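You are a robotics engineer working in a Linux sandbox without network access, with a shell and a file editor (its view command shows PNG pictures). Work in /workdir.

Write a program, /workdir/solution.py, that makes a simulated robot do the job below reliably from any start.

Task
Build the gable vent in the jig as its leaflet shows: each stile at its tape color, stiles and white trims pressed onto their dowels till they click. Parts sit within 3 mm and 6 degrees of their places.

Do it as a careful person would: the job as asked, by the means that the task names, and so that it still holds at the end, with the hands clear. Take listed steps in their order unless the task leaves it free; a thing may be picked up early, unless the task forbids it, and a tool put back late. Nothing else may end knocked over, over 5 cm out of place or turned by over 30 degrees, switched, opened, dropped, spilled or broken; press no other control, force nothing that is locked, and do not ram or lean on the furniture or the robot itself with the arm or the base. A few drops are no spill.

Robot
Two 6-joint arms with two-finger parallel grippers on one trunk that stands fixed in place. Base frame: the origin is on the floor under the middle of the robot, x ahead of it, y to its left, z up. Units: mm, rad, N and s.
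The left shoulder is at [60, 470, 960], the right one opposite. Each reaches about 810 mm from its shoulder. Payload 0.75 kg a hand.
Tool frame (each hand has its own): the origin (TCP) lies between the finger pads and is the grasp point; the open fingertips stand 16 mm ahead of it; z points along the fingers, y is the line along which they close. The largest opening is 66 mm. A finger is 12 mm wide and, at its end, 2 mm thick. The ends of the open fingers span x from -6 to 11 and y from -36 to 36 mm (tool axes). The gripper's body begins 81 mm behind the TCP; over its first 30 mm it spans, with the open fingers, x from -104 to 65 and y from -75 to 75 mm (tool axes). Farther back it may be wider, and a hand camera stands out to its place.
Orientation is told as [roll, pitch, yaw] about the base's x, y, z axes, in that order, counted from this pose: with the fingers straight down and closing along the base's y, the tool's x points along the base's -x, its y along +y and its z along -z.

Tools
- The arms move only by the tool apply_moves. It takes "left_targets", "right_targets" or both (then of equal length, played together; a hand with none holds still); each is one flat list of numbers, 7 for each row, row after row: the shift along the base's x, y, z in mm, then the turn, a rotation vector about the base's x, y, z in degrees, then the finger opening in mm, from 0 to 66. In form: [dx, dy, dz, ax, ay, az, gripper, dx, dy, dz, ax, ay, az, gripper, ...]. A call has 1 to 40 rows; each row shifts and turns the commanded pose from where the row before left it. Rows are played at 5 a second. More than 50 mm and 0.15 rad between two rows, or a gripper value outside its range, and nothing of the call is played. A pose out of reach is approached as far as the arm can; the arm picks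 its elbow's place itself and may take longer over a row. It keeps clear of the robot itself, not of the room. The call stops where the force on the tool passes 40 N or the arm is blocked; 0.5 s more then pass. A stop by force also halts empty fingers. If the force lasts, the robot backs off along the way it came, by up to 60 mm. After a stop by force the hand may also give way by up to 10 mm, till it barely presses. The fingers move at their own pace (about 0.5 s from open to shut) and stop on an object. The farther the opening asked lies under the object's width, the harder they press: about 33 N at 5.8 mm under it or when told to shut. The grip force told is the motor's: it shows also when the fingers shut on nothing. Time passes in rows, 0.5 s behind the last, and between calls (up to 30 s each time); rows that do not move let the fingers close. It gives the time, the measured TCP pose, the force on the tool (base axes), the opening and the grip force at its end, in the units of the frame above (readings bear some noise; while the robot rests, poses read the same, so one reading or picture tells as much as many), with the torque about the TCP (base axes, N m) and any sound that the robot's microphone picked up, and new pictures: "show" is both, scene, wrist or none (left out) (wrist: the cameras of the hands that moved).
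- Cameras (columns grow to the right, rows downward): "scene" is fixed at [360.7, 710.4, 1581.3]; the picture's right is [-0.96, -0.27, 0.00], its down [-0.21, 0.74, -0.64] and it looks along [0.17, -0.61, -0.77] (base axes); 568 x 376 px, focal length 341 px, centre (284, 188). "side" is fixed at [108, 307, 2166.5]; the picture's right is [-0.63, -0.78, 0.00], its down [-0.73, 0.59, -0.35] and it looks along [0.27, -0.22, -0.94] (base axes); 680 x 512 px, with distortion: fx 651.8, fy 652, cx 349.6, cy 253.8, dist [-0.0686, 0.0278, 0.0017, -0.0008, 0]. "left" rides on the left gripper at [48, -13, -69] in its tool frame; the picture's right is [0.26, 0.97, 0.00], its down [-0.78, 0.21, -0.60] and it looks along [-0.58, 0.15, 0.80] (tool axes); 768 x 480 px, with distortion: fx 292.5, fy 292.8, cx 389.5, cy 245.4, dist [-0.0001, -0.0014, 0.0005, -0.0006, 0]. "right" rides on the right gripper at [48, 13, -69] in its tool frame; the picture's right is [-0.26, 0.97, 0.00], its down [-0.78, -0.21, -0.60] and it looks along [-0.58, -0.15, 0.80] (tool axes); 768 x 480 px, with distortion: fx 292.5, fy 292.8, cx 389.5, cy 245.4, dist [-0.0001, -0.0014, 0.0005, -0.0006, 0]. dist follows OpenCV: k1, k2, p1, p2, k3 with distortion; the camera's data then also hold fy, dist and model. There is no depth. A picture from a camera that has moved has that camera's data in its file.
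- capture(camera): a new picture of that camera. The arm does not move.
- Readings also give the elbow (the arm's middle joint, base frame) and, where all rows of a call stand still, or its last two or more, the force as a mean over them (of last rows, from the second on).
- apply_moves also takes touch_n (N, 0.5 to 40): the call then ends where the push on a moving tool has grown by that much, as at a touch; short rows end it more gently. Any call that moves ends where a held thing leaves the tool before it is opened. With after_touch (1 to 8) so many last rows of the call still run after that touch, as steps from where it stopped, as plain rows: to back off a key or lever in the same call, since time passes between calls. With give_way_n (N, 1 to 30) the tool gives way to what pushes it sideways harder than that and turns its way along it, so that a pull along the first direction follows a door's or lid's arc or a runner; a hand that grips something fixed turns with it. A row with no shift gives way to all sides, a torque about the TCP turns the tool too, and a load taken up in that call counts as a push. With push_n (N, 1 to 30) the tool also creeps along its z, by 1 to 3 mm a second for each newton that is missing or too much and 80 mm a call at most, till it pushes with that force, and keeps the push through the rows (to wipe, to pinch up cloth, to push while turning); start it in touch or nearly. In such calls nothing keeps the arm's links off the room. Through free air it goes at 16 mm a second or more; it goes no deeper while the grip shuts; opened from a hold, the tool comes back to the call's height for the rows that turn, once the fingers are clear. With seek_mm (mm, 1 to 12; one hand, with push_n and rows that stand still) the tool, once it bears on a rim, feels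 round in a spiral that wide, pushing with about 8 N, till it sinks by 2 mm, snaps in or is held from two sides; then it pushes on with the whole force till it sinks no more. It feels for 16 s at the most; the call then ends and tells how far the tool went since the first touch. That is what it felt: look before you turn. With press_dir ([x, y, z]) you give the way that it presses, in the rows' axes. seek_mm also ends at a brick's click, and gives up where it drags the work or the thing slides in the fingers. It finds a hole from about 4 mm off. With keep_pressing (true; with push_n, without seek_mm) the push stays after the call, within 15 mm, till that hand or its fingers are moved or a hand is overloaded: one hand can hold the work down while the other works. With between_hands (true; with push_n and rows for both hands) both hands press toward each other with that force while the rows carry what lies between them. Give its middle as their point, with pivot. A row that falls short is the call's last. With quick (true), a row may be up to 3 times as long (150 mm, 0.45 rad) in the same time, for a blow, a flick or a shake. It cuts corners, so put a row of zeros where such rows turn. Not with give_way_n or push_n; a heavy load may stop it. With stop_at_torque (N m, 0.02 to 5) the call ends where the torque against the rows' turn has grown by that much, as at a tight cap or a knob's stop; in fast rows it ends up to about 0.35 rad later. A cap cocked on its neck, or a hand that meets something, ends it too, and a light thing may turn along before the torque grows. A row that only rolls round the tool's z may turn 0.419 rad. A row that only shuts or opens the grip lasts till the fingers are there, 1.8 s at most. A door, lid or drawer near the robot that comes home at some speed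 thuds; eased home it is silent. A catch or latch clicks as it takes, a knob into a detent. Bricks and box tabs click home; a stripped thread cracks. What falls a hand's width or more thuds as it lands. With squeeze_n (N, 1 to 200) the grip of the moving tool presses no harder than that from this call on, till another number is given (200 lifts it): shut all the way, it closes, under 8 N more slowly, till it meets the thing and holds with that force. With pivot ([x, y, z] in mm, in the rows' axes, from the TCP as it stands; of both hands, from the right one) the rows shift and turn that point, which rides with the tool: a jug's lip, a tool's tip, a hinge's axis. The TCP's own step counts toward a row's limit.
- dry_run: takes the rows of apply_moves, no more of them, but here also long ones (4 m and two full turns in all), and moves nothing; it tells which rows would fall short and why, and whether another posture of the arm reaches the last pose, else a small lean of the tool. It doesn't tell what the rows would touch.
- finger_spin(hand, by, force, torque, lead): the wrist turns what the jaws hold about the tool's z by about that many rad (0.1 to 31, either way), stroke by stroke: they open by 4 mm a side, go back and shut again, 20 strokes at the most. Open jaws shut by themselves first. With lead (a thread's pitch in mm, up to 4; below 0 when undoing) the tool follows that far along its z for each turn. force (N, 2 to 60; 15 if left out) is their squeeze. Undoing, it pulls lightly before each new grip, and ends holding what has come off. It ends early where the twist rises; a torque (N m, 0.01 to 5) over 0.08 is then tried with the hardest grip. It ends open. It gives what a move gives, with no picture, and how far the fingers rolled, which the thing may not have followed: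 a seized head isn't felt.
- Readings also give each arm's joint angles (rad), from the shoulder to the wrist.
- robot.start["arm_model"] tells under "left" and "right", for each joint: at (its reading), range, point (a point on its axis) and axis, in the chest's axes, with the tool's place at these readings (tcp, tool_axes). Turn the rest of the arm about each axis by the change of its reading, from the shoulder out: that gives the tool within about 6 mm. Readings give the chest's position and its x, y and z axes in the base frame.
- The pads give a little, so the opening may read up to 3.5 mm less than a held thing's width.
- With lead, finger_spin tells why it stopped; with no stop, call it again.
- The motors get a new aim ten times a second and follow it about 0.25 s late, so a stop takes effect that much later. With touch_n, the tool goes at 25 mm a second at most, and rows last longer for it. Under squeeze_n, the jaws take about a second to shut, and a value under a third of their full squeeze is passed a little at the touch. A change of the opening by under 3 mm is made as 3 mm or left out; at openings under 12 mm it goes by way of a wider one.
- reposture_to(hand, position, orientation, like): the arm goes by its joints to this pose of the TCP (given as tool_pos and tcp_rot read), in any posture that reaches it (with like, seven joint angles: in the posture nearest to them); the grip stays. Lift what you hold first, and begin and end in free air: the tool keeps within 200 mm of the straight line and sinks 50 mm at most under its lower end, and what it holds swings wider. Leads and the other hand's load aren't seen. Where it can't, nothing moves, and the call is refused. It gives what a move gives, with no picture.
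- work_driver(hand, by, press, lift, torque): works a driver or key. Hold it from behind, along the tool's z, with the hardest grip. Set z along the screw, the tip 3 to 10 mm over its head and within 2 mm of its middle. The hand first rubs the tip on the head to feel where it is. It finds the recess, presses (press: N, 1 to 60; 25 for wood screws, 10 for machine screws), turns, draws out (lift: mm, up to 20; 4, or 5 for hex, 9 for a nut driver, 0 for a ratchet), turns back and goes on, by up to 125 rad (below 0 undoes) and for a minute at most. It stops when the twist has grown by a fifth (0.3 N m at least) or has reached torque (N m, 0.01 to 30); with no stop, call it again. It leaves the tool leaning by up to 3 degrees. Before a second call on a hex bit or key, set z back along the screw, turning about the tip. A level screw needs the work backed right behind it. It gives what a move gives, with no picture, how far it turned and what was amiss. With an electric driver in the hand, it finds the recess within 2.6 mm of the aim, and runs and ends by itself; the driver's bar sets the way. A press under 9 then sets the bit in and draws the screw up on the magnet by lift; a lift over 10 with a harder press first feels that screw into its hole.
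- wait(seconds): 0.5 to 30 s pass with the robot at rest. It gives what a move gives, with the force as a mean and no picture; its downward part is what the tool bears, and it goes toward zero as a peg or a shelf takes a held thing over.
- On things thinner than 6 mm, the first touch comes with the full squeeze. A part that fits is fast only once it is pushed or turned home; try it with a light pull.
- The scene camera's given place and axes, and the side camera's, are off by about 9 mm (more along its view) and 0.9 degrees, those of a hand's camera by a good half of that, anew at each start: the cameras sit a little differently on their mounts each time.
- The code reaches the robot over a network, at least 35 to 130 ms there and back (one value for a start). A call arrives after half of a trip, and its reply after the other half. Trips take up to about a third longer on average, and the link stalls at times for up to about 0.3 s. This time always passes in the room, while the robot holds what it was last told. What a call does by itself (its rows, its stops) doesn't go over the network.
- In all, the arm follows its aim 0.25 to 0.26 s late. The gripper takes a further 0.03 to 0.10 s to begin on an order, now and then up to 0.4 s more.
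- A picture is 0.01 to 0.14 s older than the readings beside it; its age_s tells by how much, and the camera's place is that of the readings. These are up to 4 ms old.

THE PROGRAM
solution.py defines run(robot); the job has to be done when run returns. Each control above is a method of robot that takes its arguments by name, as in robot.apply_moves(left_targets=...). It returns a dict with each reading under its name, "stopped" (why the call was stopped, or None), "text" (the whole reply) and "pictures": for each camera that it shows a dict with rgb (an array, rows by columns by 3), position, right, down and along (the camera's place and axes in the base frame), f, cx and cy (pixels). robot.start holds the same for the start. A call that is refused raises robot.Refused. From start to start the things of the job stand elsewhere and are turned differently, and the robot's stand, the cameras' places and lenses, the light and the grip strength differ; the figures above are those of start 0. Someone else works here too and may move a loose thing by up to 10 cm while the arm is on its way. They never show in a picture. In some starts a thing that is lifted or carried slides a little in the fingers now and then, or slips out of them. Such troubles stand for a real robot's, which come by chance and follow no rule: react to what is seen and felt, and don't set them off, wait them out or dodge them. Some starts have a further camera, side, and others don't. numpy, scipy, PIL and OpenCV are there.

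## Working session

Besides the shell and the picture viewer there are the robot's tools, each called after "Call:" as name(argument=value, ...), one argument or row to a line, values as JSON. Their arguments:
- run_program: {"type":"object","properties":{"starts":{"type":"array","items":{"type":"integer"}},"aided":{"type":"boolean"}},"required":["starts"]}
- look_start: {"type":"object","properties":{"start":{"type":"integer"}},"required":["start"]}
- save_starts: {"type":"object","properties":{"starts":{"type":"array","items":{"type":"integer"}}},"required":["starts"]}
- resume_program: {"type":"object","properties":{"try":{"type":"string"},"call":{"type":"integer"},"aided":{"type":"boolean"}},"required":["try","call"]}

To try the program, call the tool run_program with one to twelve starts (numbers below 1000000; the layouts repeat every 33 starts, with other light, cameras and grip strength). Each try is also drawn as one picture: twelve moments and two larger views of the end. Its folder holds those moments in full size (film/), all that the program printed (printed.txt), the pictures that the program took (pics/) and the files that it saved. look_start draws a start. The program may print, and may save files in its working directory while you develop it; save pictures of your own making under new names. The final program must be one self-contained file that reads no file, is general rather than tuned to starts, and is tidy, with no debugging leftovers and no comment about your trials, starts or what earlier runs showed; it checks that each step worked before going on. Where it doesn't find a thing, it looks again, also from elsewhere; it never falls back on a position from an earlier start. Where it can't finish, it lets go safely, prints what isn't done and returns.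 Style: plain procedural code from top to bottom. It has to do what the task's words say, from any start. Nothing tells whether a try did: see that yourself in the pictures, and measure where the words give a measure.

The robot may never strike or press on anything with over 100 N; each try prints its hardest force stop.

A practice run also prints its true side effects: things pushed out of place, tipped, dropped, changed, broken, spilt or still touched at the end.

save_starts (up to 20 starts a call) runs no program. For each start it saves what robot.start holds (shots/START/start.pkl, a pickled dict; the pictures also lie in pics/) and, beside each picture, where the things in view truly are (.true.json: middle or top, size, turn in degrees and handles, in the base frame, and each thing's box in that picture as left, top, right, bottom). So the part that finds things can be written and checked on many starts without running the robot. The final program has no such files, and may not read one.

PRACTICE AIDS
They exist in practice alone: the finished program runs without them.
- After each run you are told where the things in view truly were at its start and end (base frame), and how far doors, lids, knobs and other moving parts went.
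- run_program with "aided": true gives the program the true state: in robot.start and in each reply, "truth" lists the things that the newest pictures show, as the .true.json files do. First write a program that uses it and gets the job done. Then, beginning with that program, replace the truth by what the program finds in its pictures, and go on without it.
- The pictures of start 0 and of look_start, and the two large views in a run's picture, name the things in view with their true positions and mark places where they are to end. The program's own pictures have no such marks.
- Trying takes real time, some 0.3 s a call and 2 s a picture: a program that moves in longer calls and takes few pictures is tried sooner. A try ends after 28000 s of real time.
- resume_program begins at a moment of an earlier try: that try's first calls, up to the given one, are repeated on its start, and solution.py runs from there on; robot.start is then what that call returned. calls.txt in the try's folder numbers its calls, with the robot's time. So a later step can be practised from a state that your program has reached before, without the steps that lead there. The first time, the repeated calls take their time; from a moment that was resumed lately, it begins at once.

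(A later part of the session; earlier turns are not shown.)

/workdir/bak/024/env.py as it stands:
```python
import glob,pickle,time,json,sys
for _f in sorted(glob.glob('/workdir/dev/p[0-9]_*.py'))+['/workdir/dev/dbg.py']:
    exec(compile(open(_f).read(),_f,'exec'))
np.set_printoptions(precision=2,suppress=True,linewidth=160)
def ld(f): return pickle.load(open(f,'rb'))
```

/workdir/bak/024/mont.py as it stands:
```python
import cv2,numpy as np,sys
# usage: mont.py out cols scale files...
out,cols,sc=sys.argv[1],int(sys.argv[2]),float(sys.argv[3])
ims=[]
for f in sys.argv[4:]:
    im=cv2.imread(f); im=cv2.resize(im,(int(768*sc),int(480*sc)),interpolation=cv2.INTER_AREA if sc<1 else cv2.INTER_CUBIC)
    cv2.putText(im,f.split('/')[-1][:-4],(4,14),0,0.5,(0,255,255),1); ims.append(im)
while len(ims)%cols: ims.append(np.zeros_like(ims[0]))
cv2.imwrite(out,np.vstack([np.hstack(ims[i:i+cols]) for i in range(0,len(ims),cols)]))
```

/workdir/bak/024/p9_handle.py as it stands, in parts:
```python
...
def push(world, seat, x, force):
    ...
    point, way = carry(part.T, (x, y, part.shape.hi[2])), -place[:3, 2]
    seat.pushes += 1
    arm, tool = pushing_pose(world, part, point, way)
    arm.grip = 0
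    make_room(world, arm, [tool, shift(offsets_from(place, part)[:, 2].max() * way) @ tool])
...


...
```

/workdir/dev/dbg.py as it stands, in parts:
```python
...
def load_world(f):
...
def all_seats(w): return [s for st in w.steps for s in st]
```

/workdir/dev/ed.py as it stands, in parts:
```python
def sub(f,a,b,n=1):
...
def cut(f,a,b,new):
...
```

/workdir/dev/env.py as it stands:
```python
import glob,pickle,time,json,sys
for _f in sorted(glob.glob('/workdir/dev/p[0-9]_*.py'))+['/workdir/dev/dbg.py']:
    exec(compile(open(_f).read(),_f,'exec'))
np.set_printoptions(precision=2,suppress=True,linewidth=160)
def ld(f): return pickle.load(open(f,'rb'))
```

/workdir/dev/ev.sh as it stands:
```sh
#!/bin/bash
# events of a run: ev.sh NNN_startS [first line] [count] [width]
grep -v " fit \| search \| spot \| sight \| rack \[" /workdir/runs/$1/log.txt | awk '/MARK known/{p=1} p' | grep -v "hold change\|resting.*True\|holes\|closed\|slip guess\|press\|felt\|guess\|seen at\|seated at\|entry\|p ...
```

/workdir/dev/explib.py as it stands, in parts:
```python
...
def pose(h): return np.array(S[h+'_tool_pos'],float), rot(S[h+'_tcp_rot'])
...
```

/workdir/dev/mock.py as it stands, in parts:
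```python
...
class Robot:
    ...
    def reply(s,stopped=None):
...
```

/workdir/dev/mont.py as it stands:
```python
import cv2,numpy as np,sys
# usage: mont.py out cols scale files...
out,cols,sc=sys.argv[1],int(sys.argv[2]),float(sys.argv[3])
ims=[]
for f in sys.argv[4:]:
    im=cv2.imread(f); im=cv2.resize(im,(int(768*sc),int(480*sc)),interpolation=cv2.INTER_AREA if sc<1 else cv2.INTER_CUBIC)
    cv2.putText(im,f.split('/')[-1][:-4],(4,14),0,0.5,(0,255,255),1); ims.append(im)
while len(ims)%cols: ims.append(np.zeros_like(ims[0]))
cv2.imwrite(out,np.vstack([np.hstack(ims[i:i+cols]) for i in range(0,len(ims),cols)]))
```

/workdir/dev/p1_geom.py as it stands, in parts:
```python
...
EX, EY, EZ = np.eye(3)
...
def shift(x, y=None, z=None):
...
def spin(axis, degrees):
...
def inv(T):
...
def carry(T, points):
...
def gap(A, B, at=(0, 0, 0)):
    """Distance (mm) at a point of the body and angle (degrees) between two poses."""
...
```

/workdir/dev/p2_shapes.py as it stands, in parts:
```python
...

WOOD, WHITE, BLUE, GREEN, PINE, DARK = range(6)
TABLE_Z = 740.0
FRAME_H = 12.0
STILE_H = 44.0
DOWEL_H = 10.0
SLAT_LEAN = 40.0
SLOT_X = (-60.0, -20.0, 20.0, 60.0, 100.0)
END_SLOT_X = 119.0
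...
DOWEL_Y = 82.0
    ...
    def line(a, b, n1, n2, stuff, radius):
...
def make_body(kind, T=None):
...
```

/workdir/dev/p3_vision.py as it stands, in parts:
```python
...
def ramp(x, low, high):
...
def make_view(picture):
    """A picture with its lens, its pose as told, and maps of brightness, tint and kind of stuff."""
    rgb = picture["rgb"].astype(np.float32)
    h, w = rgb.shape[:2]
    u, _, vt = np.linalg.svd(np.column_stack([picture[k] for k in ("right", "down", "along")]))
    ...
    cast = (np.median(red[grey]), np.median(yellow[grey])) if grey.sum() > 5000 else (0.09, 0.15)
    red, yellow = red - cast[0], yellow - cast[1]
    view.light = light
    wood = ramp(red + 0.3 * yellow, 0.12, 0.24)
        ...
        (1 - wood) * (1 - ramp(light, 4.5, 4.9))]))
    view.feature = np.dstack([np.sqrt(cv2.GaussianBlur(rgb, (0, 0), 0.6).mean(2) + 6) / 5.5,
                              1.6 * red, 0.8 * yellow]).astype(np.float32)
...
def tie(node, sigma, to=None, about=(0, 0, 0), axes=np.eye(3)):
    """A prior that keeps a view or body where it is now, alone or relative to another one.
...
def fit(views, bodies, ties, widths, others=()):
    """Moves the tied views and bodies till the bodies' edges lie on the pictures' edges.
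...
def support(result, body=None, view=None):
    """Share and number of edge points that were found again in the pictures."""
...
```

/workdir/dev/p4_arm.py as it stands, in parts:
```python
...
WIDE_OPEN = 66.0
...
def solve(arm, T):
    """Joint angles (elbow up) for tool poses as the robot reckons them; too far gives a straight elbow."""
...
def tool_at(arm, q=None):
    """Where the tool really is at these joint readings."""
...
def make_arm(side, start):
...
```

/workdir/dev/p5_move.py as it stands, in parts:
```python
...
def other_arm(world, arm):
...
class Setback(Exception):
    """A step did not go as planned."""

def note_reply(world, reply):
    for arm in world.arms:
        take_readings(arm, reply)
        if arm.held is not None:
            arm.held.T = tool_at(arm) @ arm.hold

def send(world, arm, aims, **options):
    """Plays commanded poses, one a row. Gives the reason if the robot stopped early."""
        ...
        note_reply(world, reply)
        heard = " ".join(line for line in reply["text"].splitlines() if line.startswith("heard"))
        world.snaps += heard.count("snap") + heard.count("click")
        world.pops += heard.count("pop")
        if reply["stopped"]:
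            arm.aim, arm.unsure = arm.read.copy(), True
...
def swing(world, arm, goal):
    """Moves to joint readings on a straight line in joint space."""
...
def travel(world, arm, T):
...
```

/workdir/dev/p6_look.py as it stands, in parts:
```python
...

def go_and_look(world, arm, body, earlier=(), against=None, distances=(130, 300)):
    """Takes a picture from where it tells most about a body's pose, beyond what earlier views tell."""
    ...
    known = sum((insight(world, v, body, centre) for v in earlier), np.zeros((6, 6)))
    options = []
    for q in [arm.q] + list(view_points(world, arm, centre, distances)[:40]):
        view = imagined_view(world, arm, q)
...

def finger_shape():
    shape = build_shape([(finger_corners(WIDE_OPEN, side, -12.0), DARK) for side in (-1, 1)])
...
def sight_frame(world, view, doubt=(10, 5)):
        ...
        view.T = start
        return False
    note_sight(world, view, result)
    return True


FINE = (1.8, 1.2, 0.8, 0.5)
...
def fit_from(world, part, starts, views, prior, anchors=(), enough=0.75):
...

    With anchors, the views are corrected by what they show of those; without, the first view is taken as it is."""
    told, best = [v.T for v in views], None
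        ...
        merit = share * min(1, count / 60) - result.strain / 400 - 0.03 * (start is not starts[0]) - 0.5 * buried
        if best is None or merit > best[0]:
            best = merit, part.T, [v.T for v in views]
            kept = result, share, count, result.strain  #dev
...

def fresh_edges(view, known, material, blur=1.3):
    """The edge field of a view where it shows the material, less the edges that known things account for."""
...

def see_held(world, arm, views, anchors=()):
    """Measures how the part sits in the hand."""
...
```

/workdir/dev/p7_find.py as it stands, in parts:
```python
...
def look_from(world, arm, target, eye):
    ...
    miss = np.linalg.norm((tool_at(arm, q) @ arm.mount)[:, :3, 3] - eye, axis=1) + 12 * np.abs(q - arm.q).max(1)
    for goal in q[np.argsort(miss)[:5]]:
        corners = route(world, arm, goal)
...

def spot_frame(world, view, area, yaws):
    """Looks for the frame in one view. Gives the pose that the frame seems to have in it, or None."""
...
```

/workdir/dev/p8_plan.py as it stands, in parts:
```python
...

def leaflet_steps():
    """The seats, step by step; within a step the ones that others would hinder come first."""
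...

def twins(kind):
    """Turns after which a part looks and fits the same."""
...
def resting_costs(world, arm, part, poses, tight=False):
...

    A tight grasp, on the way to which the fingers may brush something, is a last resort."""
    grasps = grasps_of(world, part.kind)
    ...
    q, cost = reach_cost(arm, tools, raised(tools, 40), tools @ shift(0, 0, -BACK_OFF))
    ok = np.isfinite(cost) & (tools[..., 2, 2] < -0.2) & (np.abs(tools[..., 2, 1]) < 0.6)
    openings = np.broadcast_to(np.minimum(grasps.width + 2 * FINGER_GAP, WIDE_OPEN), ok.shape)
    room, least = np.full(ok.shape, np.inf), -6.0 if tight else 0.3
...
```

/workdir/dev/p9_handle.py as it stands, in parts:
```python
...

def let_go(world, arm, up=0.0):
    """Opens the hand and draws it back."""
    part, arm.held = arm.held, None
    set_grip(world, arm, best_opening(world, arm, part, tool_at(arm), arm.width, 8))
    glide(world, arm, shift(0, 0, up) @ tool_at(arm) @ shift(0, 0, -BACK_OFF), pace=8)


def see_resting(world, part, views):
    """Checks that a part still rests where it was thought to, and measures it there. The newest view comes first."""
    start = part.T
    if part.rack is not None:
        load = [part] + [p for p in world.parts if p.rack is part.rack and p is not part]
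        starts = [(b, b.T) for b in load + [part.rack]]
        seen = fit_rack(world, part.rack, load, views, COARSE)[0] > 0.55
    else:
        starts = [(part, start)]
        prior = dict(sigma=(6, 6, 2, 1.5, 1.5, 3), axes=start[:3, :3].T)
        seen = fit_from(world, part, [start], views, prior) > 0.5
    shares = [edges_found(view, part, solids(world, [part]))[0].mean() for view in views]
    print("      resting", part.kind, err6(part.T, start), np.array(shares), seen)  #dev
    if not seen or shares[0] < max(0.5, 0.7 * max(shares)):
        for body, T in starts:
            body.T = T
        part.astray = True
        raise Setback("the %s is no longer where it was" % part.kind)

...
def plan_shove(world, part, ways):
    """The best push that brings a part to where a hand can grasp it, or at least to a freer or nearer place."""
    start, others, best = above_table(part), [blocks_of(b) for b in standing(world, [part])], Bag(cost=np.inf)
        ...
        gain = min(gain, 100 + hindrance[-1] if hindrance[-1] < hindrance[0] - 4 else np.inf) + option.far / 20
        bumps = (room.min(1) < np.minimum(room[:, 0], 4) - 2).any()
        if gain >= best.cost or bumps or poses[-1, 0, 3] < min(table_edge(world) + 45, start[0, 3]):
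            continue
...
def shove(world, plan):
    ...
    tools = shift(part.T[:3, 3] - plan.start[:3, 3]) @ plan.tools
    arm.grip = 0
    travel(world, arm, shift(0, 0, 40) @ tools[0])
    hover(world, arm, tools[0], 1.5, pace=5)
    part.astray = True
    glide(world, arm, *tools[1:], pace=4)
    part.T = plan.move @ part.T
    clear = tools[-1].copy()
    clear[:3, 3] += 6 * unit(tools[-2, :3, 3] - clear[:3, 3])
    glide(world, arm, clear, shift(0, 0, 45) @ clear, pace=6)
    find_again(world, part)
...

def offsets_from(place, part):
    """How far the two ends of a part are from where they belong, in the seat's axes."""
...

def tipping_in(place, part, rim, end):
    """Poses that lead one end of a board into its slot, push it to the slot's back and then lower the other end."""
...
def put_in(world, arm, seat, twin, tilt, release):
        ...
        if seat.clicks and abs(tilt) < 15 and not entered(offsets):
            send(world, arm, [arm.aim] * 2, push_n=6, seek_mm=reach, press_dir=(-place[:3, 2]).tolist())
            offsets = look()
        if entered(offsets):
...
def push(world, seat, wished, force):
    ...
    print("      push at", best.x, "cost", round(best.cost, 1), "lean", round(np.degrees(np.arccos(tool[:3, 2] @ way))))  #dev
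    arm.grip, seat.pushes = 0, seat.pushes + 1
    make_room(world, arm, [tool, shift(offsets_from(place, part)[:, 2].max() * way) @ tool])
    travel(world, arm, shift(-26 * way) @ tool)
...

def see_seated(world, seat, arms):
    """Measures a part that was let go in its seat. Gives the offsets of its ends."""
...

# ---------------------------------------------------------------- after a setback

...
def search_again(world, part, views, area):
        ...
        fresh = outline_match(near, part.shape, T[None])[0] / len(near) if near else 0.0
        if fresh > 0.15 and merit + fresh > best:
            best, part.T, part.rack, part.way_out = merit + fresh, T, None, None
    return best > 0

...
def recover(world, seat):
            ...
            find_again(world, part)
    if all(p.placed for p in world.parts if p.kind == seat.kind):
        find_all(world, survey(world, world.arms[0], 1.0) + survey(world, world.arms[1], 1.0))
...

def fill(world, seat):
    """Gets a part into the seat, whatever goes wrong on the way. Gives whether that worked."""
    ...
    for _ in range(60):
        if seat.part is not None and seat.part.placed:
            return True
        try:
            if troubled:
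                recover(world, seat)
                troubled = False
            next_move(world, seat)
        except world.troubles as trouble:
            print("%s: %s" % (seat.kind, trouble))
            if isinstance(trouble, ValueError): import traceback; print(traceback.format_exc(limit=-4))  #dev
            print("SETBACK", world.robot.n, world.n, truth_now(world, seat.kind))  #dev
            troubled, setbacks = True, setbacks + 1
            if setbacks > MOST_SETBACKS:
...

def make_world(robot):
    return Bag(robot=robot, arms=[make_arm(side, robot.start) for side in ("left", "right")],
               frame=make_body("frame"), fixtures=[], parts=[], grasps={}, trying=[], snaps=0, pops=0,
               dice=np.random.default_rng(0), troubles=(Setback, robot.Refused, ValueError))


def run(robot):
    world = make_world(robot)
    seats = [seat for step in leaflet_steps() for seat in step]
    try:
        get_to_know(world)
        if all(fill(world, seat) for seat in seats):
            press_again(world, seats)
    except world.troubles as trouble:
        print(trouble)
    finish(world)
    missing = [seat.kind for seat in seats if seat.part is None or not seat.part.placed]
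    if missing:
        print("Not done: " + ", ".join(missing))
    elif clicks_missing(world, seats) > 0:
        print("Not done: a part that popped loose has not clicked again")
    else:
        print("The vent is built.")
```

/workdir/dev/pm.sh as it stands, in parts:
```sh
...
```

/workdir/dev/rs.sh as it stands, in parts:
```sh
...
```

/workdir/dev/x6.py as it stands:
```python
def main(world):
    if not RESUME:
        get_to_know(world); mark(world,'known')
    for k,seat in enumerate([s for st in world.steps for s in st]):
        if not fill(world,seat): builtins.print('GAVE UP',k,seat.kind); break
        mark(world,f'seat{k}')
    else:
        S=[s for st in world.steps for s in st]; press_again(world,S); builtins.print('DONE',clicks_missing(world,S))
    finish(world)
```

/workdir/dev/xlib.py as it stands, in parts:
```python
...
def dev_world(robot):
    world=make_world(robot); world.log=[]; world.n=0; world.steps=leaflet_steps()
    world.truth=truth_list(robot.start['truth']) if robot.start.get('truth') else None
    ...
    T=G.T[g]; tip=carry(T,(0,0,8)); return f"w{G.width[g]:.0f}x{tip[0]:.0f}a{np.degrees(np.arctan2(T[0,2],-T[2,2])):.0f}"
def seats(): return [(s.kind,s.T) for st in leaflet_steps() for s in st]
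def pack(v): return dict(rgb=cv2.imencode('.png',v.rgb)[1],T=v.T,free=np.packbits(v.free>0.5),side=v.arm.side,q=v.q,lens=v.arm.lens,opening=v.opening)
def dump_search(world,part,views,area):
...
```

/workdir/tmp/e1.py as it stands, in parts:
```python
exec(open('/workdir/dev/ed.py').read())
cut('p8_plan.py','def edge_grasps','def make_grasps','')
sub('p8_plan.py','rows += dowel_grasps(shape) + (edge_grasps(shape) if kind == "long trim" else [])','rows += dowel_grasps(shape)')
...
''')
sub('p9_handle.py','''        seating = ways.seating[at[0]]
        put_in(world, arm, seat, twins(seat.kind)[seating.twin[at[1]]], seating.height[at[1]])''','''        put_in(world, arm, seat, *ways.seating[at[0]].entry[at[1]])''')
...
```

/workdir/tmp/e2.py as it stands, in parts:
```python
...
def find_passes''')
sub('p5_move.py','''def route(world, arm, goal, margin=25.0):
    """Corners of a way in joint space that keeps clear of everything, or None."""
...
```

```bash
cd /workdir && grep -h "heard" runs/0[23]*/log.txt | grep -o "heard: [a-z, ]*" | sort | uniq -c; cat > tmp/t72.py <<'E'
__name__='x'
exec(open('/workdir/tmp/t42.py').read())
out=[]
def run1(fn):
    f=ld(fn); p=f['prior']
    if 'about' not in p or 'trim' not in f['bodies'][0][0] or not f['anchors']: return
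    f,V,B=loadf(fn); [setattr(v,"arm",Bag(side="")) for v in V]
    part=B[0]; G=pose(p['axes'],p['about']); tool=f['starts'][0]@G
    anchors=B[1:1+f['anchors']]; others=B[1+f['anchors']:]
    told=[v.T for v in V]; rows=[]
    S=f['starts']
    for k,(start,widths) in enumerate([(S[0],FINE)]+[(s,COARSE) for s in S[:4]+[S[0]@shift(x,0,0) for x in (-30,30)]]):
        part.T=start
        for v,T in zip(V,told): v.T=T
        r=fit(V,[part,*anchors],[tie(part,**p)]+[view_tie(v) for v in V],widths,others)
        E=[e for e in r.edges if e.body is part]
        if not E: continue
        cat=lambda g:np.concatenate([g(e) for e in E])
        A=[e for e in r.edges if e.body is not part]
        rows.append(dict(T=part.T,strain=r.strain,hit=cat(lambda e:e.hit),end=cat(lambda e:np.abs(e.along[:,0])<.5),outline=cat(lambda e:e.outline),w=cat(lambda e:e.weight),
             ah=sum((e.hit>0.12).sum() for e in A),an=sum(len(e.hit) for e in A)))
    out.append((fn,part.kind,S[0],rows))
for fn in sorted(glob.glob('/workdir/runs/03[12]_*/f*.pkl'))[int(sys.argv[1])::2]: run1(fn)
pickle.dump(out,open(f'/workdir/tmp/t72_{sys.argv[1]}.pkl','wb'))
E
export OMP_NUM_THREADS=1 OPENBLAS_NUM_THREADS=1; time (python3 tmp/t72.py 0 & python3 tmp/t72.py 1; wait)
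```

```text
      1 heard: pop
      1 heard: pop 
    139 heard: snap
     24 heard: snap 
      1 heard: snap, snap
      1 heard: snap, snap 
      5 heard: thud
real	3m45.028s
user	7m18.547s
sys	0m2.907s
```

```bash
cd /workdir && cat > tmp/t73.py <<'E'
exec(open('/workdir/dev/env.py').read())
D=ld('/workdir/tmp/t72_0.pkl')+ld('/workdir/tmp/t72_1.pkl'); D.sort(key=lambda d:d[0])
def base(r,thr=0.12): h=r['hit']>thr; return h.mean()*min(1,h.sum()/60)-r['strain']/400
V={'base':base,'thr.06':lambda r:base(r,0.06),
 'anch':lambda r:base(r)+(r['ah']-0.5*r['an'])/400,
 'anch2':lambda r:base(r)+(r['ah']-0.6*r['an'])/250,
 'sum':lambda r:((r['hit']>0.12)-0.4).sum()/200-r['strain']/400,
 'sum+a':lambda r:(((r['hit']>0.12)-0.45).sum()+0.6*(r['ah']-0.55*r['an']))/200-r['strain']/400,
 'cnt':lambda r:(r['hit']>0.12).sum()/(len(r['hit'])+40)*1.2-r['strain']/400,
 'cnt+a':lambda r:(r['hit']>0.12).sum()/(len(r['hit'])+40)*1.2-r['strain']/400+(r['ah']-0.55*r['an'])/400,
 }
print(len(D),list(V)); M=[]
for fn,kind,S,rows in D:
    near=[r for r in rows if gap(r['T'],S)[0]<7]; far=[r for r in rows if gap(r['T'],S)[0]>12]
    if not near or not far: continue
    m=[max(map(f,near))-max(map(f,far)) for f in V.values()]; M.append(m+[kind[0]=='s'])
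    if m[0]<0.0: b=max(far,key=base); print(fn[14:],kind,np.array(m),err6(b['T'],S)[:3],round(max(map(base,near)),2))
M=np.array(M)
for s in (0,1): print(s,(M[:,-1]==s).sum()); print(np.percentile(M[M[:,-1]==s,:-1],[3,10,25,50],axis=0))
E
python3 tmp/t73.py
```

```text
248 ['base', 'thr.06', 'anch', 'anch2', 'sum', 'sum+a', 'cnt', 'cnt+a']
031_start139/f214.pkl long trim [-0.02 -0.   -0.04 -0.04 -0.01 -0.04 -0.01 -0.03] [-29.4  -0.5   0.3] 0.45
031_start139/f216.pkl long trim [-0.03 -0.05 -0.07 -0.06 -0.06 -0.11 -0.03 -0.05] [-26.1  -2.2   2.2] 0.32
031_start139/f220.pkl long trim [-0.06 -0.06 -0.08 -0.08 -0.08 -0.12 -0.05 -0.07] [-25.3  -0.3  -0.2] 0.33
031_start139/f227.pkl long trim [-0.06 -0.06 -0.07 -0.08 -0.22 -0.22 -0.08 -0.09] [24.6 -1.  -2.7] 0.85
031_start139/f244.pkl short trim [-0.14 -0.12  0.11  0.29 -0.01  0.25 -0.08  0.18] [51.5  0.1  0.9] 0.66
031_start157/f244.pkl short trim [-0.01  0.1   0.19  0.36  0.04  0.29  0.01  0.23] [30.2 -0.   2.6] 0.71
032_start169/f262.pkl short trim [-0.01  0.08  0.24  0.47  0.07  0.39  0.02  0.3 ] [48.6  0.2 -0.9] 0.65
032_start184/f221.pkl short trim [-0.04  0.07  0.16  0.35 -0.01  0.25 -0.03  0.2 ] [32.7  0.8 -0.1] 0.6
032_start184/f223.pkl short trim [-0.17 -0.18 -0.18 -0.19 -0.13 -0.15 -0.15 -0.16] [-32.5  -0.6   0.2] 0.57
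032_start184/f227.pkl short trim [-0.12 -0.12  0.02  0.02 -0.11 -0.06 -0.11 -0.02] [40.8 -1.   0.9] 0.28
032_start184/f231.pkl short trim [-0.61 -0.58 -0.71 -0.76 -0.49 -0.62 -0.54 -0.64] [-47.9   0.    2.8] 0.19
032_start191/f244.pkl short trim [-0.01 -0.02  0.2   0.38  0.06  0.31  0.01  0.24] [29.3 -0.2 -0.2] 0.71
0 134
[[ 0.01  0.02  0.02  0.02 -0.01 -0.01  0.01  0.02]
 [ 0.05  0.06  0.06  0.06  0.08  0.09  0.06  0.06]
 [ 0.07  0.07  0.08  0.09  0.12  0.13  0.08  0.09]
 [ 0.11  0.1   0.12  0.13  0.16  0.18  0.11  0.13]]
1 112
[[-0.09 -0.09 -0.05 -0.12 -0.01 -0.12 -0.06 -0.09]
 [ 0.04  0.06  0.19  0.23  0.06  0.15  0.05  0.2 ]
 [ 0.07  0.11  0.25  0.33  0.1   0.28  0.09  0.27]
 [ 0.18  0.19  0.3   0.39  0.16  0.35  0.17  0.32]]
```

```bash
cd /workdir && cat dev/ed.py && grep -n "stuff\[" dev/p*.py | cut -c1-170 && grep -n "world.steps\|w.steps" -r dev/*.py | cut -c1-80 | head -20; cat tmp/t62.py
```

```text
def sub(f,a,b,n=1):
    f='/workdir/dev/'+f; s=open(f).read(); assert a in s,(f,a); open(f,'w').write(s.replace(a,b,n))
def cut(f,a,b,new):
    f='/workdir/dev/'+f; s=open(f).read(); i=s.index(a); j=s.index(b,i+1) if b else len(s); open(f,'w').write(s[:i]+new+s[j:])
dev/p3_vision.py:95:               stuff=s.stuff[index], outline=(outline | taped)[index],
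dev/p3_vision.py:139:        own[rows] = sample(view.stuff[stuff], across[rows])
dev/p3_vision.py:143:    contrast = np.select([e.stuff[:, None] == WHITE, e.stuff[:, None] == DARK],
dev/p6_look.py:191:    near = cv2.dilate(view.stuff[material], np.ones((5, 5))) * view.free / 255
dev/p7_find.py:27:            stuff = sum(sample(view.stuff[k], pixels) for k in (WOOD, BLUE, GREEN)).clip(0, 1)
dev/p7_find.py:30:            near = sample(view.stuff[WHITE], pixels)
dev/p7_find.py:106:            stuff = sample(view.stuff[[WOOD, BLUE, GREEN] if shape.material == WOOD else [WHITE]].max(0), pixels)
dev/p7_find.py:107:            good += list(stuff[(sample(view.free, pixels) > 0.99) & (depth > 15)] > 0.5)
dev/p7_find.py:281:        light = np.dstack([cv2.GaussianBlur(view.light, (0, 0), 2.5), view.stuff[WHITE] / np.float32(255), view.free])
dev/dbg.py:60:def all_seats(w): return [s for st in w.steps for s in st]
dev/x10.py:17:    get_to_know(world); S=[s for st in world.steps for s in st]; x
dev/x11.py:4:    S=[s for st in world.steps for s in st]
dev/x12.py:13:    for k,seat in enumerate([s for st in world.steps for s in st])
dev/x12.py:17:        S=[s for st in world.steps for s in st]; press_again(world
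dev/x6.py:4:    for k,seat in enumerate([s for st in world.steps for s in st]):
dev/x6.py:8:        S=[s for st in world.steps for s in st]; press_again(world,S
dev/x7.py:5:    seat=world.steps[0][0]; place=world.frame.T@seat.T; rim=seat.dep
dev/x9.py:3:        world.frame=make_body('frame',flat(500,0,740,-90)); world.pa
dev/x9.py:5:    S=[s for st in world.steps for s in st]
dev/xlib.py:10:    world=make_world(robot); world.log=[]; world.n=0; world.steps
exec(open('/workdir/dev/env.py').read())
w=load_world('runs/030_start100/seat6.pkl'); seat=all_seats(w)[7]
parts=[p for p in w.parts if not p.placed and p.kind==seat.kind]
for p in parts: print(middle_of(p),p.T[:3,2],p.rack is not None)
t=time.time(); plan=plan_taking(w,parts,seat); print(round(plan.cost,1),getattr(plan,'step',None),round(time.time()-t,1),middle_of(plan.part))
if getattr(plan,'step',0)=='shove': print(plan.arm.side,(plan.move@plan.start)[:3,3],plan.tools[0][:3,3],plan.tools[0][:3,2])
elif np.isfinite(plan.cost): print(gtxt(grasps_of(w,seat.kind),plan.grasp))
```

```bash
cd /workdir && cat > tmp/e80.py <<'E'
exec(open('/workdir/dev/ed.py').read())
# glare
sub('p2_shapes.py','WOOD, WHITE, BLUE, GREEN, PINE, DARK = range(6)','WOOD, WHITE, BLUE, GREEN, PINE, DARK, BROWN = range(7)')
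sub('p3_vision.py','''    """A picture with its lens, its pose as told, and maps of brightness, tint and kind of stuff."""''','''    """A picture with its lens, its pose as told, and maps of brightness, tint and kind of stuff.

    Strong light bleaches wood, so what glares may be wood as well as what is brown."""''')
cut('p3_vision.py','    red, yellow = red - cast[0], yellow - cast[1]\n','    view.feature =','''    glare = ramp(soft[..., 0], 5.42, 5.5) * ramp(yellow, 0.02, 0.1)
    red, yellow = red - cast[0], yellow - cast[1]
    view.light = light
    brown = ramp(red + 0.3 * yellow, 0.12, 0.24)
    view.stuff = np.uint8(255.4 * np.array([
        np.maximum(brown, glare),
        (1 - brown) * ramp(light, 4.0, 4.5) * (1 - ramp(np.abs(red), 0.15, 0.25)),
        ramp(-yellow, 0.25, 0.4) * ramp(-red, 0.15, 0.3),
        ramp(-red, 0.25, 0.4) * ramp(yellow, 0.05, 0.2),
        np.maximum(ramp(red + yellow, 0.02, 0.12) * ramp(light, 3.8, 4.2), glare),
        (1 - brown) * (1 - ramp(light, 4.5, 4.9)),
        brown]))
''')
sub('p7_find.py','for k in (WOOD, BLUE, GREEN)).clip','for k in (BROWN, BLUE, GREEN)).clip')
# sounds in every reply
sub('p5_move.py','''def note_reply(world, reply):
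''','''def note_reply(world, reply):
    heard = " ".join(line for line in reply["text"].splitlines() if line.startswith("heard"))
    world.snaps += heard.count("snap") + heard.count("click")
    world.pops += heard.count("pop")
''')
cut('p5_move.py','        heard = " ".join','        if reply["stopped"]','')
# looking
cut('p6_look.py','    options = []\n    for q in [arm.q]','def finger_shape','''    stay = [arm.q] if arm.opening > WIDE_OPEN - 5 else []
    options = []
    for q in stay + list(view_points(world, arm, centre, distances)[:40]):
        view = imagined_view(world, arm, q)
        information = insight(world, view, body, centre)
        if against is not None:
            anchor = sum(insight(world, view, b, centre) for b in against) + np.diag([0.4] * 3 + [2e4] * 3)
            information = information - information @ np.linalg.solve(information + anchor, information)
        repeated = any(gap(view.T, v.T)[0] < 60 for v in earlier)
        options.append((doubt_left(known + information, body) * (1 + 0.03 * np.abs(q - arm.q).max() + repeated), q))
    return view_from_first(world, arm, [q for _, q in sorted(options, key=lambda option: option[0])[:6]])


''')
sub('p6_look.py','def go_and_look(','''def view_from_first(world, arm, goals):
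    """Takes a picture at the first of these joint readings to which there is a free way."""
    for corner in next(filter(None, (route(world, arm, goal) for goal in goals)), []):
        swing(world, arm, corner)
    return take_view(world, arm)


def go_and_look(''')
cut('p7_find.py','    for goal in q[np.argsort(miss)[:5]]:','def spot_frame','''    return view_from_first(world, arm, q[np.argsort(miss)[:5]])


''')
cut('p6_look.py','        if best is None or merit > best[0]:\n            best = merit, part.T','def fresh_edges','''        rank = merit + sum(((e.hit > 0.12) - 0.55).sum() for e in result.edges if e.body is not part) / 300
        if best is None or rank > best.rank:
            best = Bag(rank=rank, merit=merit, T=part.T, views=[v.T for v in views])
            kept = result, share, count, result.strain  #dev
        if best.merit > enough:
            break
    part.T = best.T
    for view, T in zip(views, best.views):
        view.T = T
    for view in views:  #dev
        world.note("fit", view, kept[0], part.kind, view.arm.side, *support(kept[0], part, view), *kept[1:])  #dev
    return best.merit


''')
sub('p6_look.py','''    With anchors, the views are corrected by what they show of those; without, the first view is taken as it is."""''','''    With anchors, the views are corrected by what they show of those, and a guess is also judged by which of
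    their edges it hides; without, the first view is taken as it is."""''')
cut('p6_look.py','def see_held(',None,'''def fit_held(world, arm, views, anchors):
    part, grasp = arm.held, inv(arm.hold)
    skew = 1.5 if arm.opening > 7 else 4.0
    prior = dict(sigma=(4, 2, 4, skew, 5, skew), about=grasp[:3, 3], axes=grasp[:3, :3])
    starts = [tool_at(arm) @ arm.hold] + likely_slips(world, arm, views)
    print("      slip guess", err6(starts[1], starts[0]))  #dev
    merit = fit_from(world, part, starts, views, prior, anchors, 0.72 if sum(gap(*starts[:2])) < 8 else 0.93)
    if merit < 0.6 and part.way_out is None:
        merit = fit_from(world, part, [part.T, likely_slide(world, part, views)], views, prior, anchors, 0.93)
    return merit


def see_held(world, arm, views, anchors=()):
    """Measures how the part sits in the hand. Over the anchors, a doubtful result is checked from another side."""
    part, tool = arm.held, tool_at(arm)
    merit = fit_held(world, arm, views, anchors)
    if anchors and merit < (0.8 if gap(part.T, tool @ arm.hold)[0] > 12 else 0.52):
        part.T = tool @ arm.hold
        print("      doubt", merit)  #dev
        merit = fit_held(world, arm, views + [go_and_look(world, other_arm(world, arm), part, views, anchors, (185, 320))], anchors)
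    if merit < 0.42:
        part.T, arm.unseen = tool @ arm.hold, arm.unseen + 1
        raise Setback("the %s is not seen in the hand" % part.kind)
    print("      hold change", err6(part.T, tool @ arm.hold))  #dev
    arm.hold, arm.unseen = inv(tool) @ part.T, 0
''')
# letting go, shutting
cut('p9_handle.py','def let_go(','def see_resting','''def let_go(world, arm, up=0.0):
    """Opens the hand and draws it back."""
    part, arm.held = arm.held, None
    set_grip(world, arm, best_opening(world, arm, part, tool_at(arm), arm.width, 8))
    clear = shift(0, 0, up) @ tool_at(arm) @ shift(0, 0, -BACK_OFF)
    glide(world, arm, clear, pace=8)
    print("      let go", round(arm.opening, 1), (tool_at(arm) - clear)[:3, 3].round(1), arm.force)  #dev
    if tool_miss(arm, clear) > 12:
        take_command(world, arm)
        glide(world, arm, clear, pace=8)


def shut_fingers(world, arm):
    """Shuts the empty hand, clear of anything that it could catch."""
    if arm.grip > 0:
        if hand_room(world, arm, arm.q[None], np.zeros(1), [])[0] < 12:
            print("      lift to shut", hand_room(world, arm, arm.q[None], np.zeros(1), []))  #dev
            glide(world, arm, shift(0, 0, 20) @ tool_at(arm), pace=6, learn=0)
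        set_grip(world, arm, 0)
        if arm.opening > 3:
            set_grip(world, arm, arm.opening + 12)
            raise Setback("something is between the %s fingers" % arm.side)


''')
sub('p9_handle.py','''    arm.grip = 0
    travel(world, arm, shift(0, 0, 40) @ tools[0])''','''    shut_fingers(world, arm)
    travel(world, arm, shift(0, 0, 40) @ tools[0])''')
sub('p9_handle.py','''    arm.grip, seat.pushes = 0, seat.pushes + 1
''','''    seat.pushes += 1
    shut_fingers(world, arm)
''')
sub('p9_handle.py','''            send(world, arm, [arm.aim] * 2, push_n=6, seek_mm=reach, press_dir=(-place[:3, 2]).tolist())
''','''            if not send(world, arm, [arm.aim] * 2, push_n=6, seek_mm=reach, press_dir=(-place[:3, 2]).tolist()):
                print("      seek ended", arm.force)  #dev
                take_command(world, arm)
                print("      took command", arm.force)  #dev
''')
# seated check
cut('p9_handle.py','def offsets_from(','def tipping_in','''def offsets_from(place, part, level=0.0):
    """How far the two ends of a part, at its underside (level 0) or top (1), are from where they belong, in the seat's axes."""
    ends = np.array([(-0.7, 0, level), (0.7, 0, level)]) * part.shape.hi
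    return carry(inv(place) @ part.T, ends) - ends


''')
cut('p9_handle.py','def see_seated(','# ---------------------------------------------------------------- after a setback','''def see_seated(world, seat):
    """Measures a part that was let go in its seat. Gives the heights of its ends and how far it is off sideways."""
    part, place = seat.part, world.frame.T @ seat.T
    last, views = part.T, []
    starts = [place, last] + [place @ shift(0, 0, h) for h in np.arange(6, seat.depth + 1, 7)]
    for _ in range(2):
        part.T = place
        for arm in world.arms:
            arm.grip = WIDE_OPEN
            views.append(go_and_look(world, arm, part, views, built(world, part), (120, 260)))
        if fit_from(world, part, starts, views[-2:], dict(sigma=(2, 2, 4, 3, 3, 1.5)), built(world, part), 0.75) > 0.42:
            print("      seated at", offsets_from(place, part).round(1).ravel(), err6(part.T, place)[3:])  #dev
            offsets = np.array([offsets_from(place, part, level) for level in (0, 0.5, 1)])
            return offsets[0, :, 2], np.abs(offsets[..., :2]).max((1, 2)).min()
    seat.part, seat.pushes, part.T, part.astray = None, 0, last, True
    raise Setback("the %s is not seen in its seat" % part.kind)


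def clicks_missing(world):
    return sum(seat.clicks for seat in world.seats if seat.part is not None) - world.snaps + world.pops


def drive_home(world, seat):
    """Pushes a part that is in its seat till it is all the way down and, if it is one that clicks, has clicked."""
    part = seat.part
    reach = {"end board": 55, "slat": 45, "short trim": 30}.get(part.kind, 65)

    def clicked():
        return seat.clicks and (world.snaps > seat.snaps or clicks_missing(world) <= 0)

    if seat.clicks and not clicked() and not seat.pushes and gap(part.T, world.frame.T @ seat.T)[1] < 4:
        push(world, seat, 0, 26)
    for force in (30, 30, 30, 30, 0) if seat.clicks else (6, 10, 14, 18, 0):
        heights, aside = see_seated(world, seat)
        if aside > (3.0 if seat.clicks and not clicked() else 6.0) or heights.max() > seat.depth - (0.5 if seat.clicks else 1.5):
            break
        if heights.max() < (2.6 if seat.pushes > 2 else 1.6) and clicked() == seat.clicks:
            part.T, part.placed = world.frame.T @ seat.T, True
            return
        if force:
            end = np.sign(heights[1] - heights[0]) if np.ptp(heights) > 1.5 else (0, 1, -1)[seat.pushes % 3]
            push(world, seat, end * reach, force)
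    seat.part, seat.pushes = None, 0
    raise Setback("the %s is not home" % part.kind)


def press_again(world):
    """Presses the stiles and trims that lie uppermost till whatever has popped loose has clicked again."""
    seats = [seat for seat in world.seats if seat.clicks and seat.part is not None]
    for side in (0, 1, -1):
        for k, seat in enumerate(seats):
            covered = any(np.linalg.norm(later.T[:2, 3] - seat.T[:2, 3]) < 10 for later in seats[k + 1:])
            if not covered and clicks_missing(world) > 0:
                push(world, seat, 0.45 * side * seat.part.shape.hi[0], 30)


''')
sub('p9_handle.py','''        if fresh > 0.15 and merit + fresh > best:
''','''        if fresh > 0.15 and merit + fresh > best:
            T = T @ turn_over(part) if "trim" in part.kind and T[2, 2] < 0 else T
''')
cut('p9_handle.py','''        if seat.part is not None and seat.part.placed:
            return True
''','        except world.troubles as trouble:\n            print("%s: %s" % (seat.kind','''        try:
            if troubled:
                recover(world, seat)
                troubled = False
            if is_filled(seat):
                press_again(world)
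                break
            next_move(world, seat)
''')
sub('p9_handle.py','''                break
    return False


def get_to_know''','''                break
    return is_filled(seat)


def get_to_know''')
sub('p9_handle.py','def fill(world, seat):','''def is_filled(seat):
    return seat.part is not None and seat.part.placed


def fill(world, seat):''')
sub('p9_handle.py','    if all(p.placed for p in world.parts if p.kind == seat.kind):','    if seat.part is None and all(p.placed for p in world.parts if p.kind == seat.kind):')
cut('p9_handle.py','def make_world(',None,'''def make_world(robot):
    return Bag(robot=robot, arms=[make_arm(side, robot.start) for side in ("left", "right")],
               frame=make_body("frame"), seats=leaflet_seats(), fixtures=[], parts=[], grasps={}, trying=[],
               snaps=0, pops=0, dice=np.random.default_rng(0), troubles=(Setback, robot.Refused, ValueError))


def run(robot):
    world = make_world(robot)
    try:
        get_to_know(world)
        for seat in world.seats:
            if not fill(world, seat):
                break
    except world.troubles as trouble:
        print(trouble)
    finish(world)
    missing = [seat.kind for seat in world.seats if not is_filled(seat)]
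    if missing:
        print("Not done: " + ", ".join(missing))
    elif clicks_missing(world) > 0:
        print("Not done: a part that popped loose has not clicked again")
    else:
        print("The vent is built.")
''')
cut('p8_plan.py','def leaflet_steps','def twins','''def leaflet_seats():
    """The seats in the leaflet's order; within a step the ones that others would hinder come first."""
    top, across = FRAME_H + STILE_H, spin(EZ, 90)
    slot = shift(0, 0, FRAME_H) @ spin(EY, -SLAT_LEAN) @ shift(0, 0, 4 * np.tan(np.radians(SLAT_LEAN))) @ across
    return ([make_seat(kind, shift(0, y, FRAME_H), 14.0, True) for kind, y in (("green stile", 79), ("blue stile", -79))]
            + [make_seat("end board", shift(x, 0, FRAME_H) @ across, STILE_H) for x in (END_SLOT_X, -END_SLOT_X)]
            + [make_seat("slat", shift(x, 0, 0) @ slot, 57.5) for x in SLOT_X[::-1]]
            + [make_seat("long trim", shift(0, y, top), DOWEL_H, True) for y in (DOWEL_Y, -DOWEL_Y)]
            + [make_seat("short trim", shift(x, 0, top) @ across, DOWEL_H, True) for x in (END_SLOT_X, -END_SLOT_X)])


''')
# rolled parts, rough shoves
sub('p8_plan.py','''    A tight grasp, on the way to which the fingers may brush something, is a last resort."""''','''    A tight grasp, on the way to which the fingers may brush something, is a last resort; so is a steeply rolled one."""''')
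sub('p8_plan.py','''    ok = np.isfinite(cost) & (tools[..., 2, 2] < -0.2) & (np.abs(tools[..., 2, 1]) < 0.6)
''','''    roll = np.abs(tools[..., 2, 1])
    cost += 100 * np.maximum(roll - 0.6, 0)
    ok = np.isfinite(cost) & (tools[..., 2, 2] < -0.2) & (roll < (0.85 if tight else 0.6))
''')
sub('xlib.py','; world.steps=leaflet_steps()','')
sub('xlib.py',"def seats(): return [(s.kind,s.T) for st in leaflet_steps() for s in st]\n",'')
sub('dbg.py','def all_seats(w): return [s for st in w.steps for s in st]','def all_seats(w):\n    if not hasattr(w,"seats"): w.seats=[s for st in w.steps for s in st]\n    return w.seats')
open('/workdir/dev/x6.py','w').write('''def main(world):
    if not RESUME:
        get_to_know(world); mark(world,'known')
    for k,seat in enumerate(world.seats):
        if not fill(world,seat): builtins.print('GAVE UP',k,seat.kind); break
        mark(world,f'seat{k}')
    else: builtins.print('DONE',clicks_missing(world))
    finish(world)
''')
E
python3 tmp/e80.py && cat > tmp/t74.py <<'E'
exec(open('/workdir/dev/env.py').read())
w=load_world('runs/032_start184/seat10.pkl'); seat=all_seats(w)[11]
parts=[p for p in w.parts if not p.placed and p.kind==seat.kind]
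fx,fy=w.frame.T[:2,3]; print(fx,fy); p=parts[0]
for roll in (35,45,55,-45):
    p.T=shift(fx+9,fy-116,817)@spin(EZ,-23)@spin(EY,-15)@spin(EX,roll)@shift(0,0,-9)
    t=time.time(); plan=plan_taking(w,parts,seat); print(roll,round(plan.cost,1),getattr(plan,'step',None),round(time.time()-t,1))
    if getattr(plan,'step',0)=='shove': print(plan.arm.side,(plan.move@plan.start)[:3,3],plan.tools[0][:3,3],plan.tools[0][:3,2])
    elif np.isfinite(plan.cost): print(plan.arm.side,gtxt(grasps_of(w,seat.kind),plan.grasp))
E
python3 tmp/t74.py; cat dev/x12.py
```

```text
479.1450927066646 81.94667241245935
35 2.9 pick up 0.3
right w40x0a-30
45 11.1 pick up 1.8
right w40x-0a-40
55 7.6 pick up 0.0
left w18x-36a180
-45 15.8 pick up 1.9
right w18x-4a-90
_swing=swing
def swing(world,arm,goal):
    if arm.held is not None and arm.held.kind not in world.drops and world.luck.random()<0.55:
        world.drops.add(arm.held.kind)
        f=min(1.0,world.luck.uniform(0.1,1.3)); _swing(world,arm,arm.q+f*(goal-arm.q))
        print('DROP',arm.held.kind,middle_of(arm.held),round(f,2))
        set_grip(world,arm,arm.width+14); set_grip(world,arm,0)
    _swing(world,arm,goal)
def main(world):
    world.drops=set()
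    get_to_know(world); mark(world,'known')
    world.luck=np.random.default_rng(int(abs(world.arms[0].errors[0])*1e6))
    for k,seat in enumerate([s for st in world.steps for s in st]):
        if not fill(world,seat): builtins.print('GAVE UP',k,seat.kind); break
        mark(world,f'seat{k}')
    else:
        S=[s for st in world.steps for s in st]; press_again(world,S); builtins.print('DONE',clicks_missing(world,S))
    finish(world)
```

```bash
cd /workdir && cat > tmp/e81.py <<'E'
exec(open('/workdir/dev/ed.py').read())
sub('p9_handle.py','''    """The best push that brings a part to where a hand can grasp it, or at least to a freer or nearer place."""''',
'''    """The best push that brings a part to where a hand can grasp it, else to a freer or nearer place, else just nudges it."""''')
sub('p9_handle.py','''        bumps = (room.min(1) < np.minimum(room[:, 0], 4) - 2).any()
        if gain >= best.cost or bumps or poses''','''        if np.isinf(gain) or (room.min(1) < np.minimum(room[:, 0], 4) - 2).any():
            gain = world.dice.uniform(300, 330) if option.far < 25 else np.inf
        if gain >= best.cost or poses''')
sub('p9_handle.py','''    glide(world, arm, *tools[1:], pace=4)
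    part.T = plan.move @ part.T
    clear = tools[-1].copy()
    clear[:3, 3] += 6 * unit(tools[-2, :3, 3] - clear[:3, 3])
''','''    glide(world, arm, *tools[1:], pace=4, learn=0, touch_n=25)
    part.T = plan.move @ part.T
    clear = shift(6 * unit(tools[-2, :3, 3] - tools[-1, :3, 3])) @ tool_at(arm)
''')
cut('x12.py','    for k,seat in enumerate(',None,'''    for k,seat in enumerate(world.seats):
        if not fill(world,seat): builtins.print('GAVE UP',k,seat.kind); break
        mark(world,f'seat{k}')
    else: builtins.print('DONE',clicks_missing(world))
    finish(world)
''')
E
python3 tmp/e81.py && dev/final.sh && python3 -m pyflakes solution.py 2>/dev/null; dev/rs.sh - dev/x6.py; python3 -m pyflakes solution.py 2>&1 | head; dev/ev.sh 032_start185 1 200 | tail -22;  dev/ev.sh 032_start191 1 200 | tail -16
```

```text
2624 lines; unused: [] ; longest 148
python3.13: No module named pyflakes
  plan slat left w8x0a180 1.9 put in 574
MARK seat8 621
  plan long trim left w40x-40a40 6.1 pick up 621
  plan long trim left w40x-40a40 5.2 put in 632
MARK seat9 678
  plan long trim left w40x0a-20 3.0 pick up 678
  plan long trim left w40x0a-20 3.0 put in 688
MARK seat10 725
  plan short trim right w40x-0a-40 2.8 pick up 725
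  plan short trim right w40x-0a-40 2.8 put in 736
MARK seat11 774
  plan short trim right w40x-36a30 8.2 pick up 774
short trim: the fingers did not close on the short trim
   @ 786 253 
   again short trim False [ 717.47 -458.11  746.78] 13.504258032287243
short trim: no short trim is found
   @ 842 288 
   again short trim True [ 764.93 -527.81  745.39] 11.732941319571964
  plan short trim right w40x-36a40 8.2 pick up 855
  plan short trim right w40x-36a40 8.1 pass 867
  plan short trim left w40x17a-50 3.2 put in 884
MARK seat12 921
short trim: the fingers did not close on the short trim
   @ 683 226 
   again short trim True [ 574.41 -467.61  747.17] 86.2172038026042
  plan short trim right w40x-0a-40 2.8 pick up 698
  plan short trim right w40x-0a-40 2.8 put in 711
MARK seat11 749
  plan short trim right w40x18a-40 8.0 pick up 749
  plan short trim right w40x18a-40 7.8 pass 763
  >> 765 stopped in row 14 (right hand): the held thing left the tool; the commanded pose is now the measured one
short trim: the short trim has slipped out of the right hand
   @ 765 250 
   again short trim True [ 627.48 -419.77  747.97] 100.41304692979763
  plan short trim right w40x36a-20 10.0 pick up 779
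  plan short trim right w40x36a-20 9.6 pass 788
  plan short trim left w40x-35a50 4.0 put in 811
MARK seat12 844
```

```bash
cd /workdir && cat > dev/undef.py <<'E'
import sys,dis,builtins,types
src=open('/workdir/solution.py').read(); g={}; code=compile(src,'s','exec'); exec(code,g)
def walk(c):
    for i in dis.get_instructions(c):
        if i.opname=='LOAD_GLOBAL' and i.argval not in g and not hasattr(builtins,i.argval): print('undefined',i.argval,'in',c.co_name)
    for k in c.co_consts:
        if isinstance(k,types.CodeType): walk(k)
walk(code); print('checked')
E
python3 dev/undef.py
```

```text
checked
```

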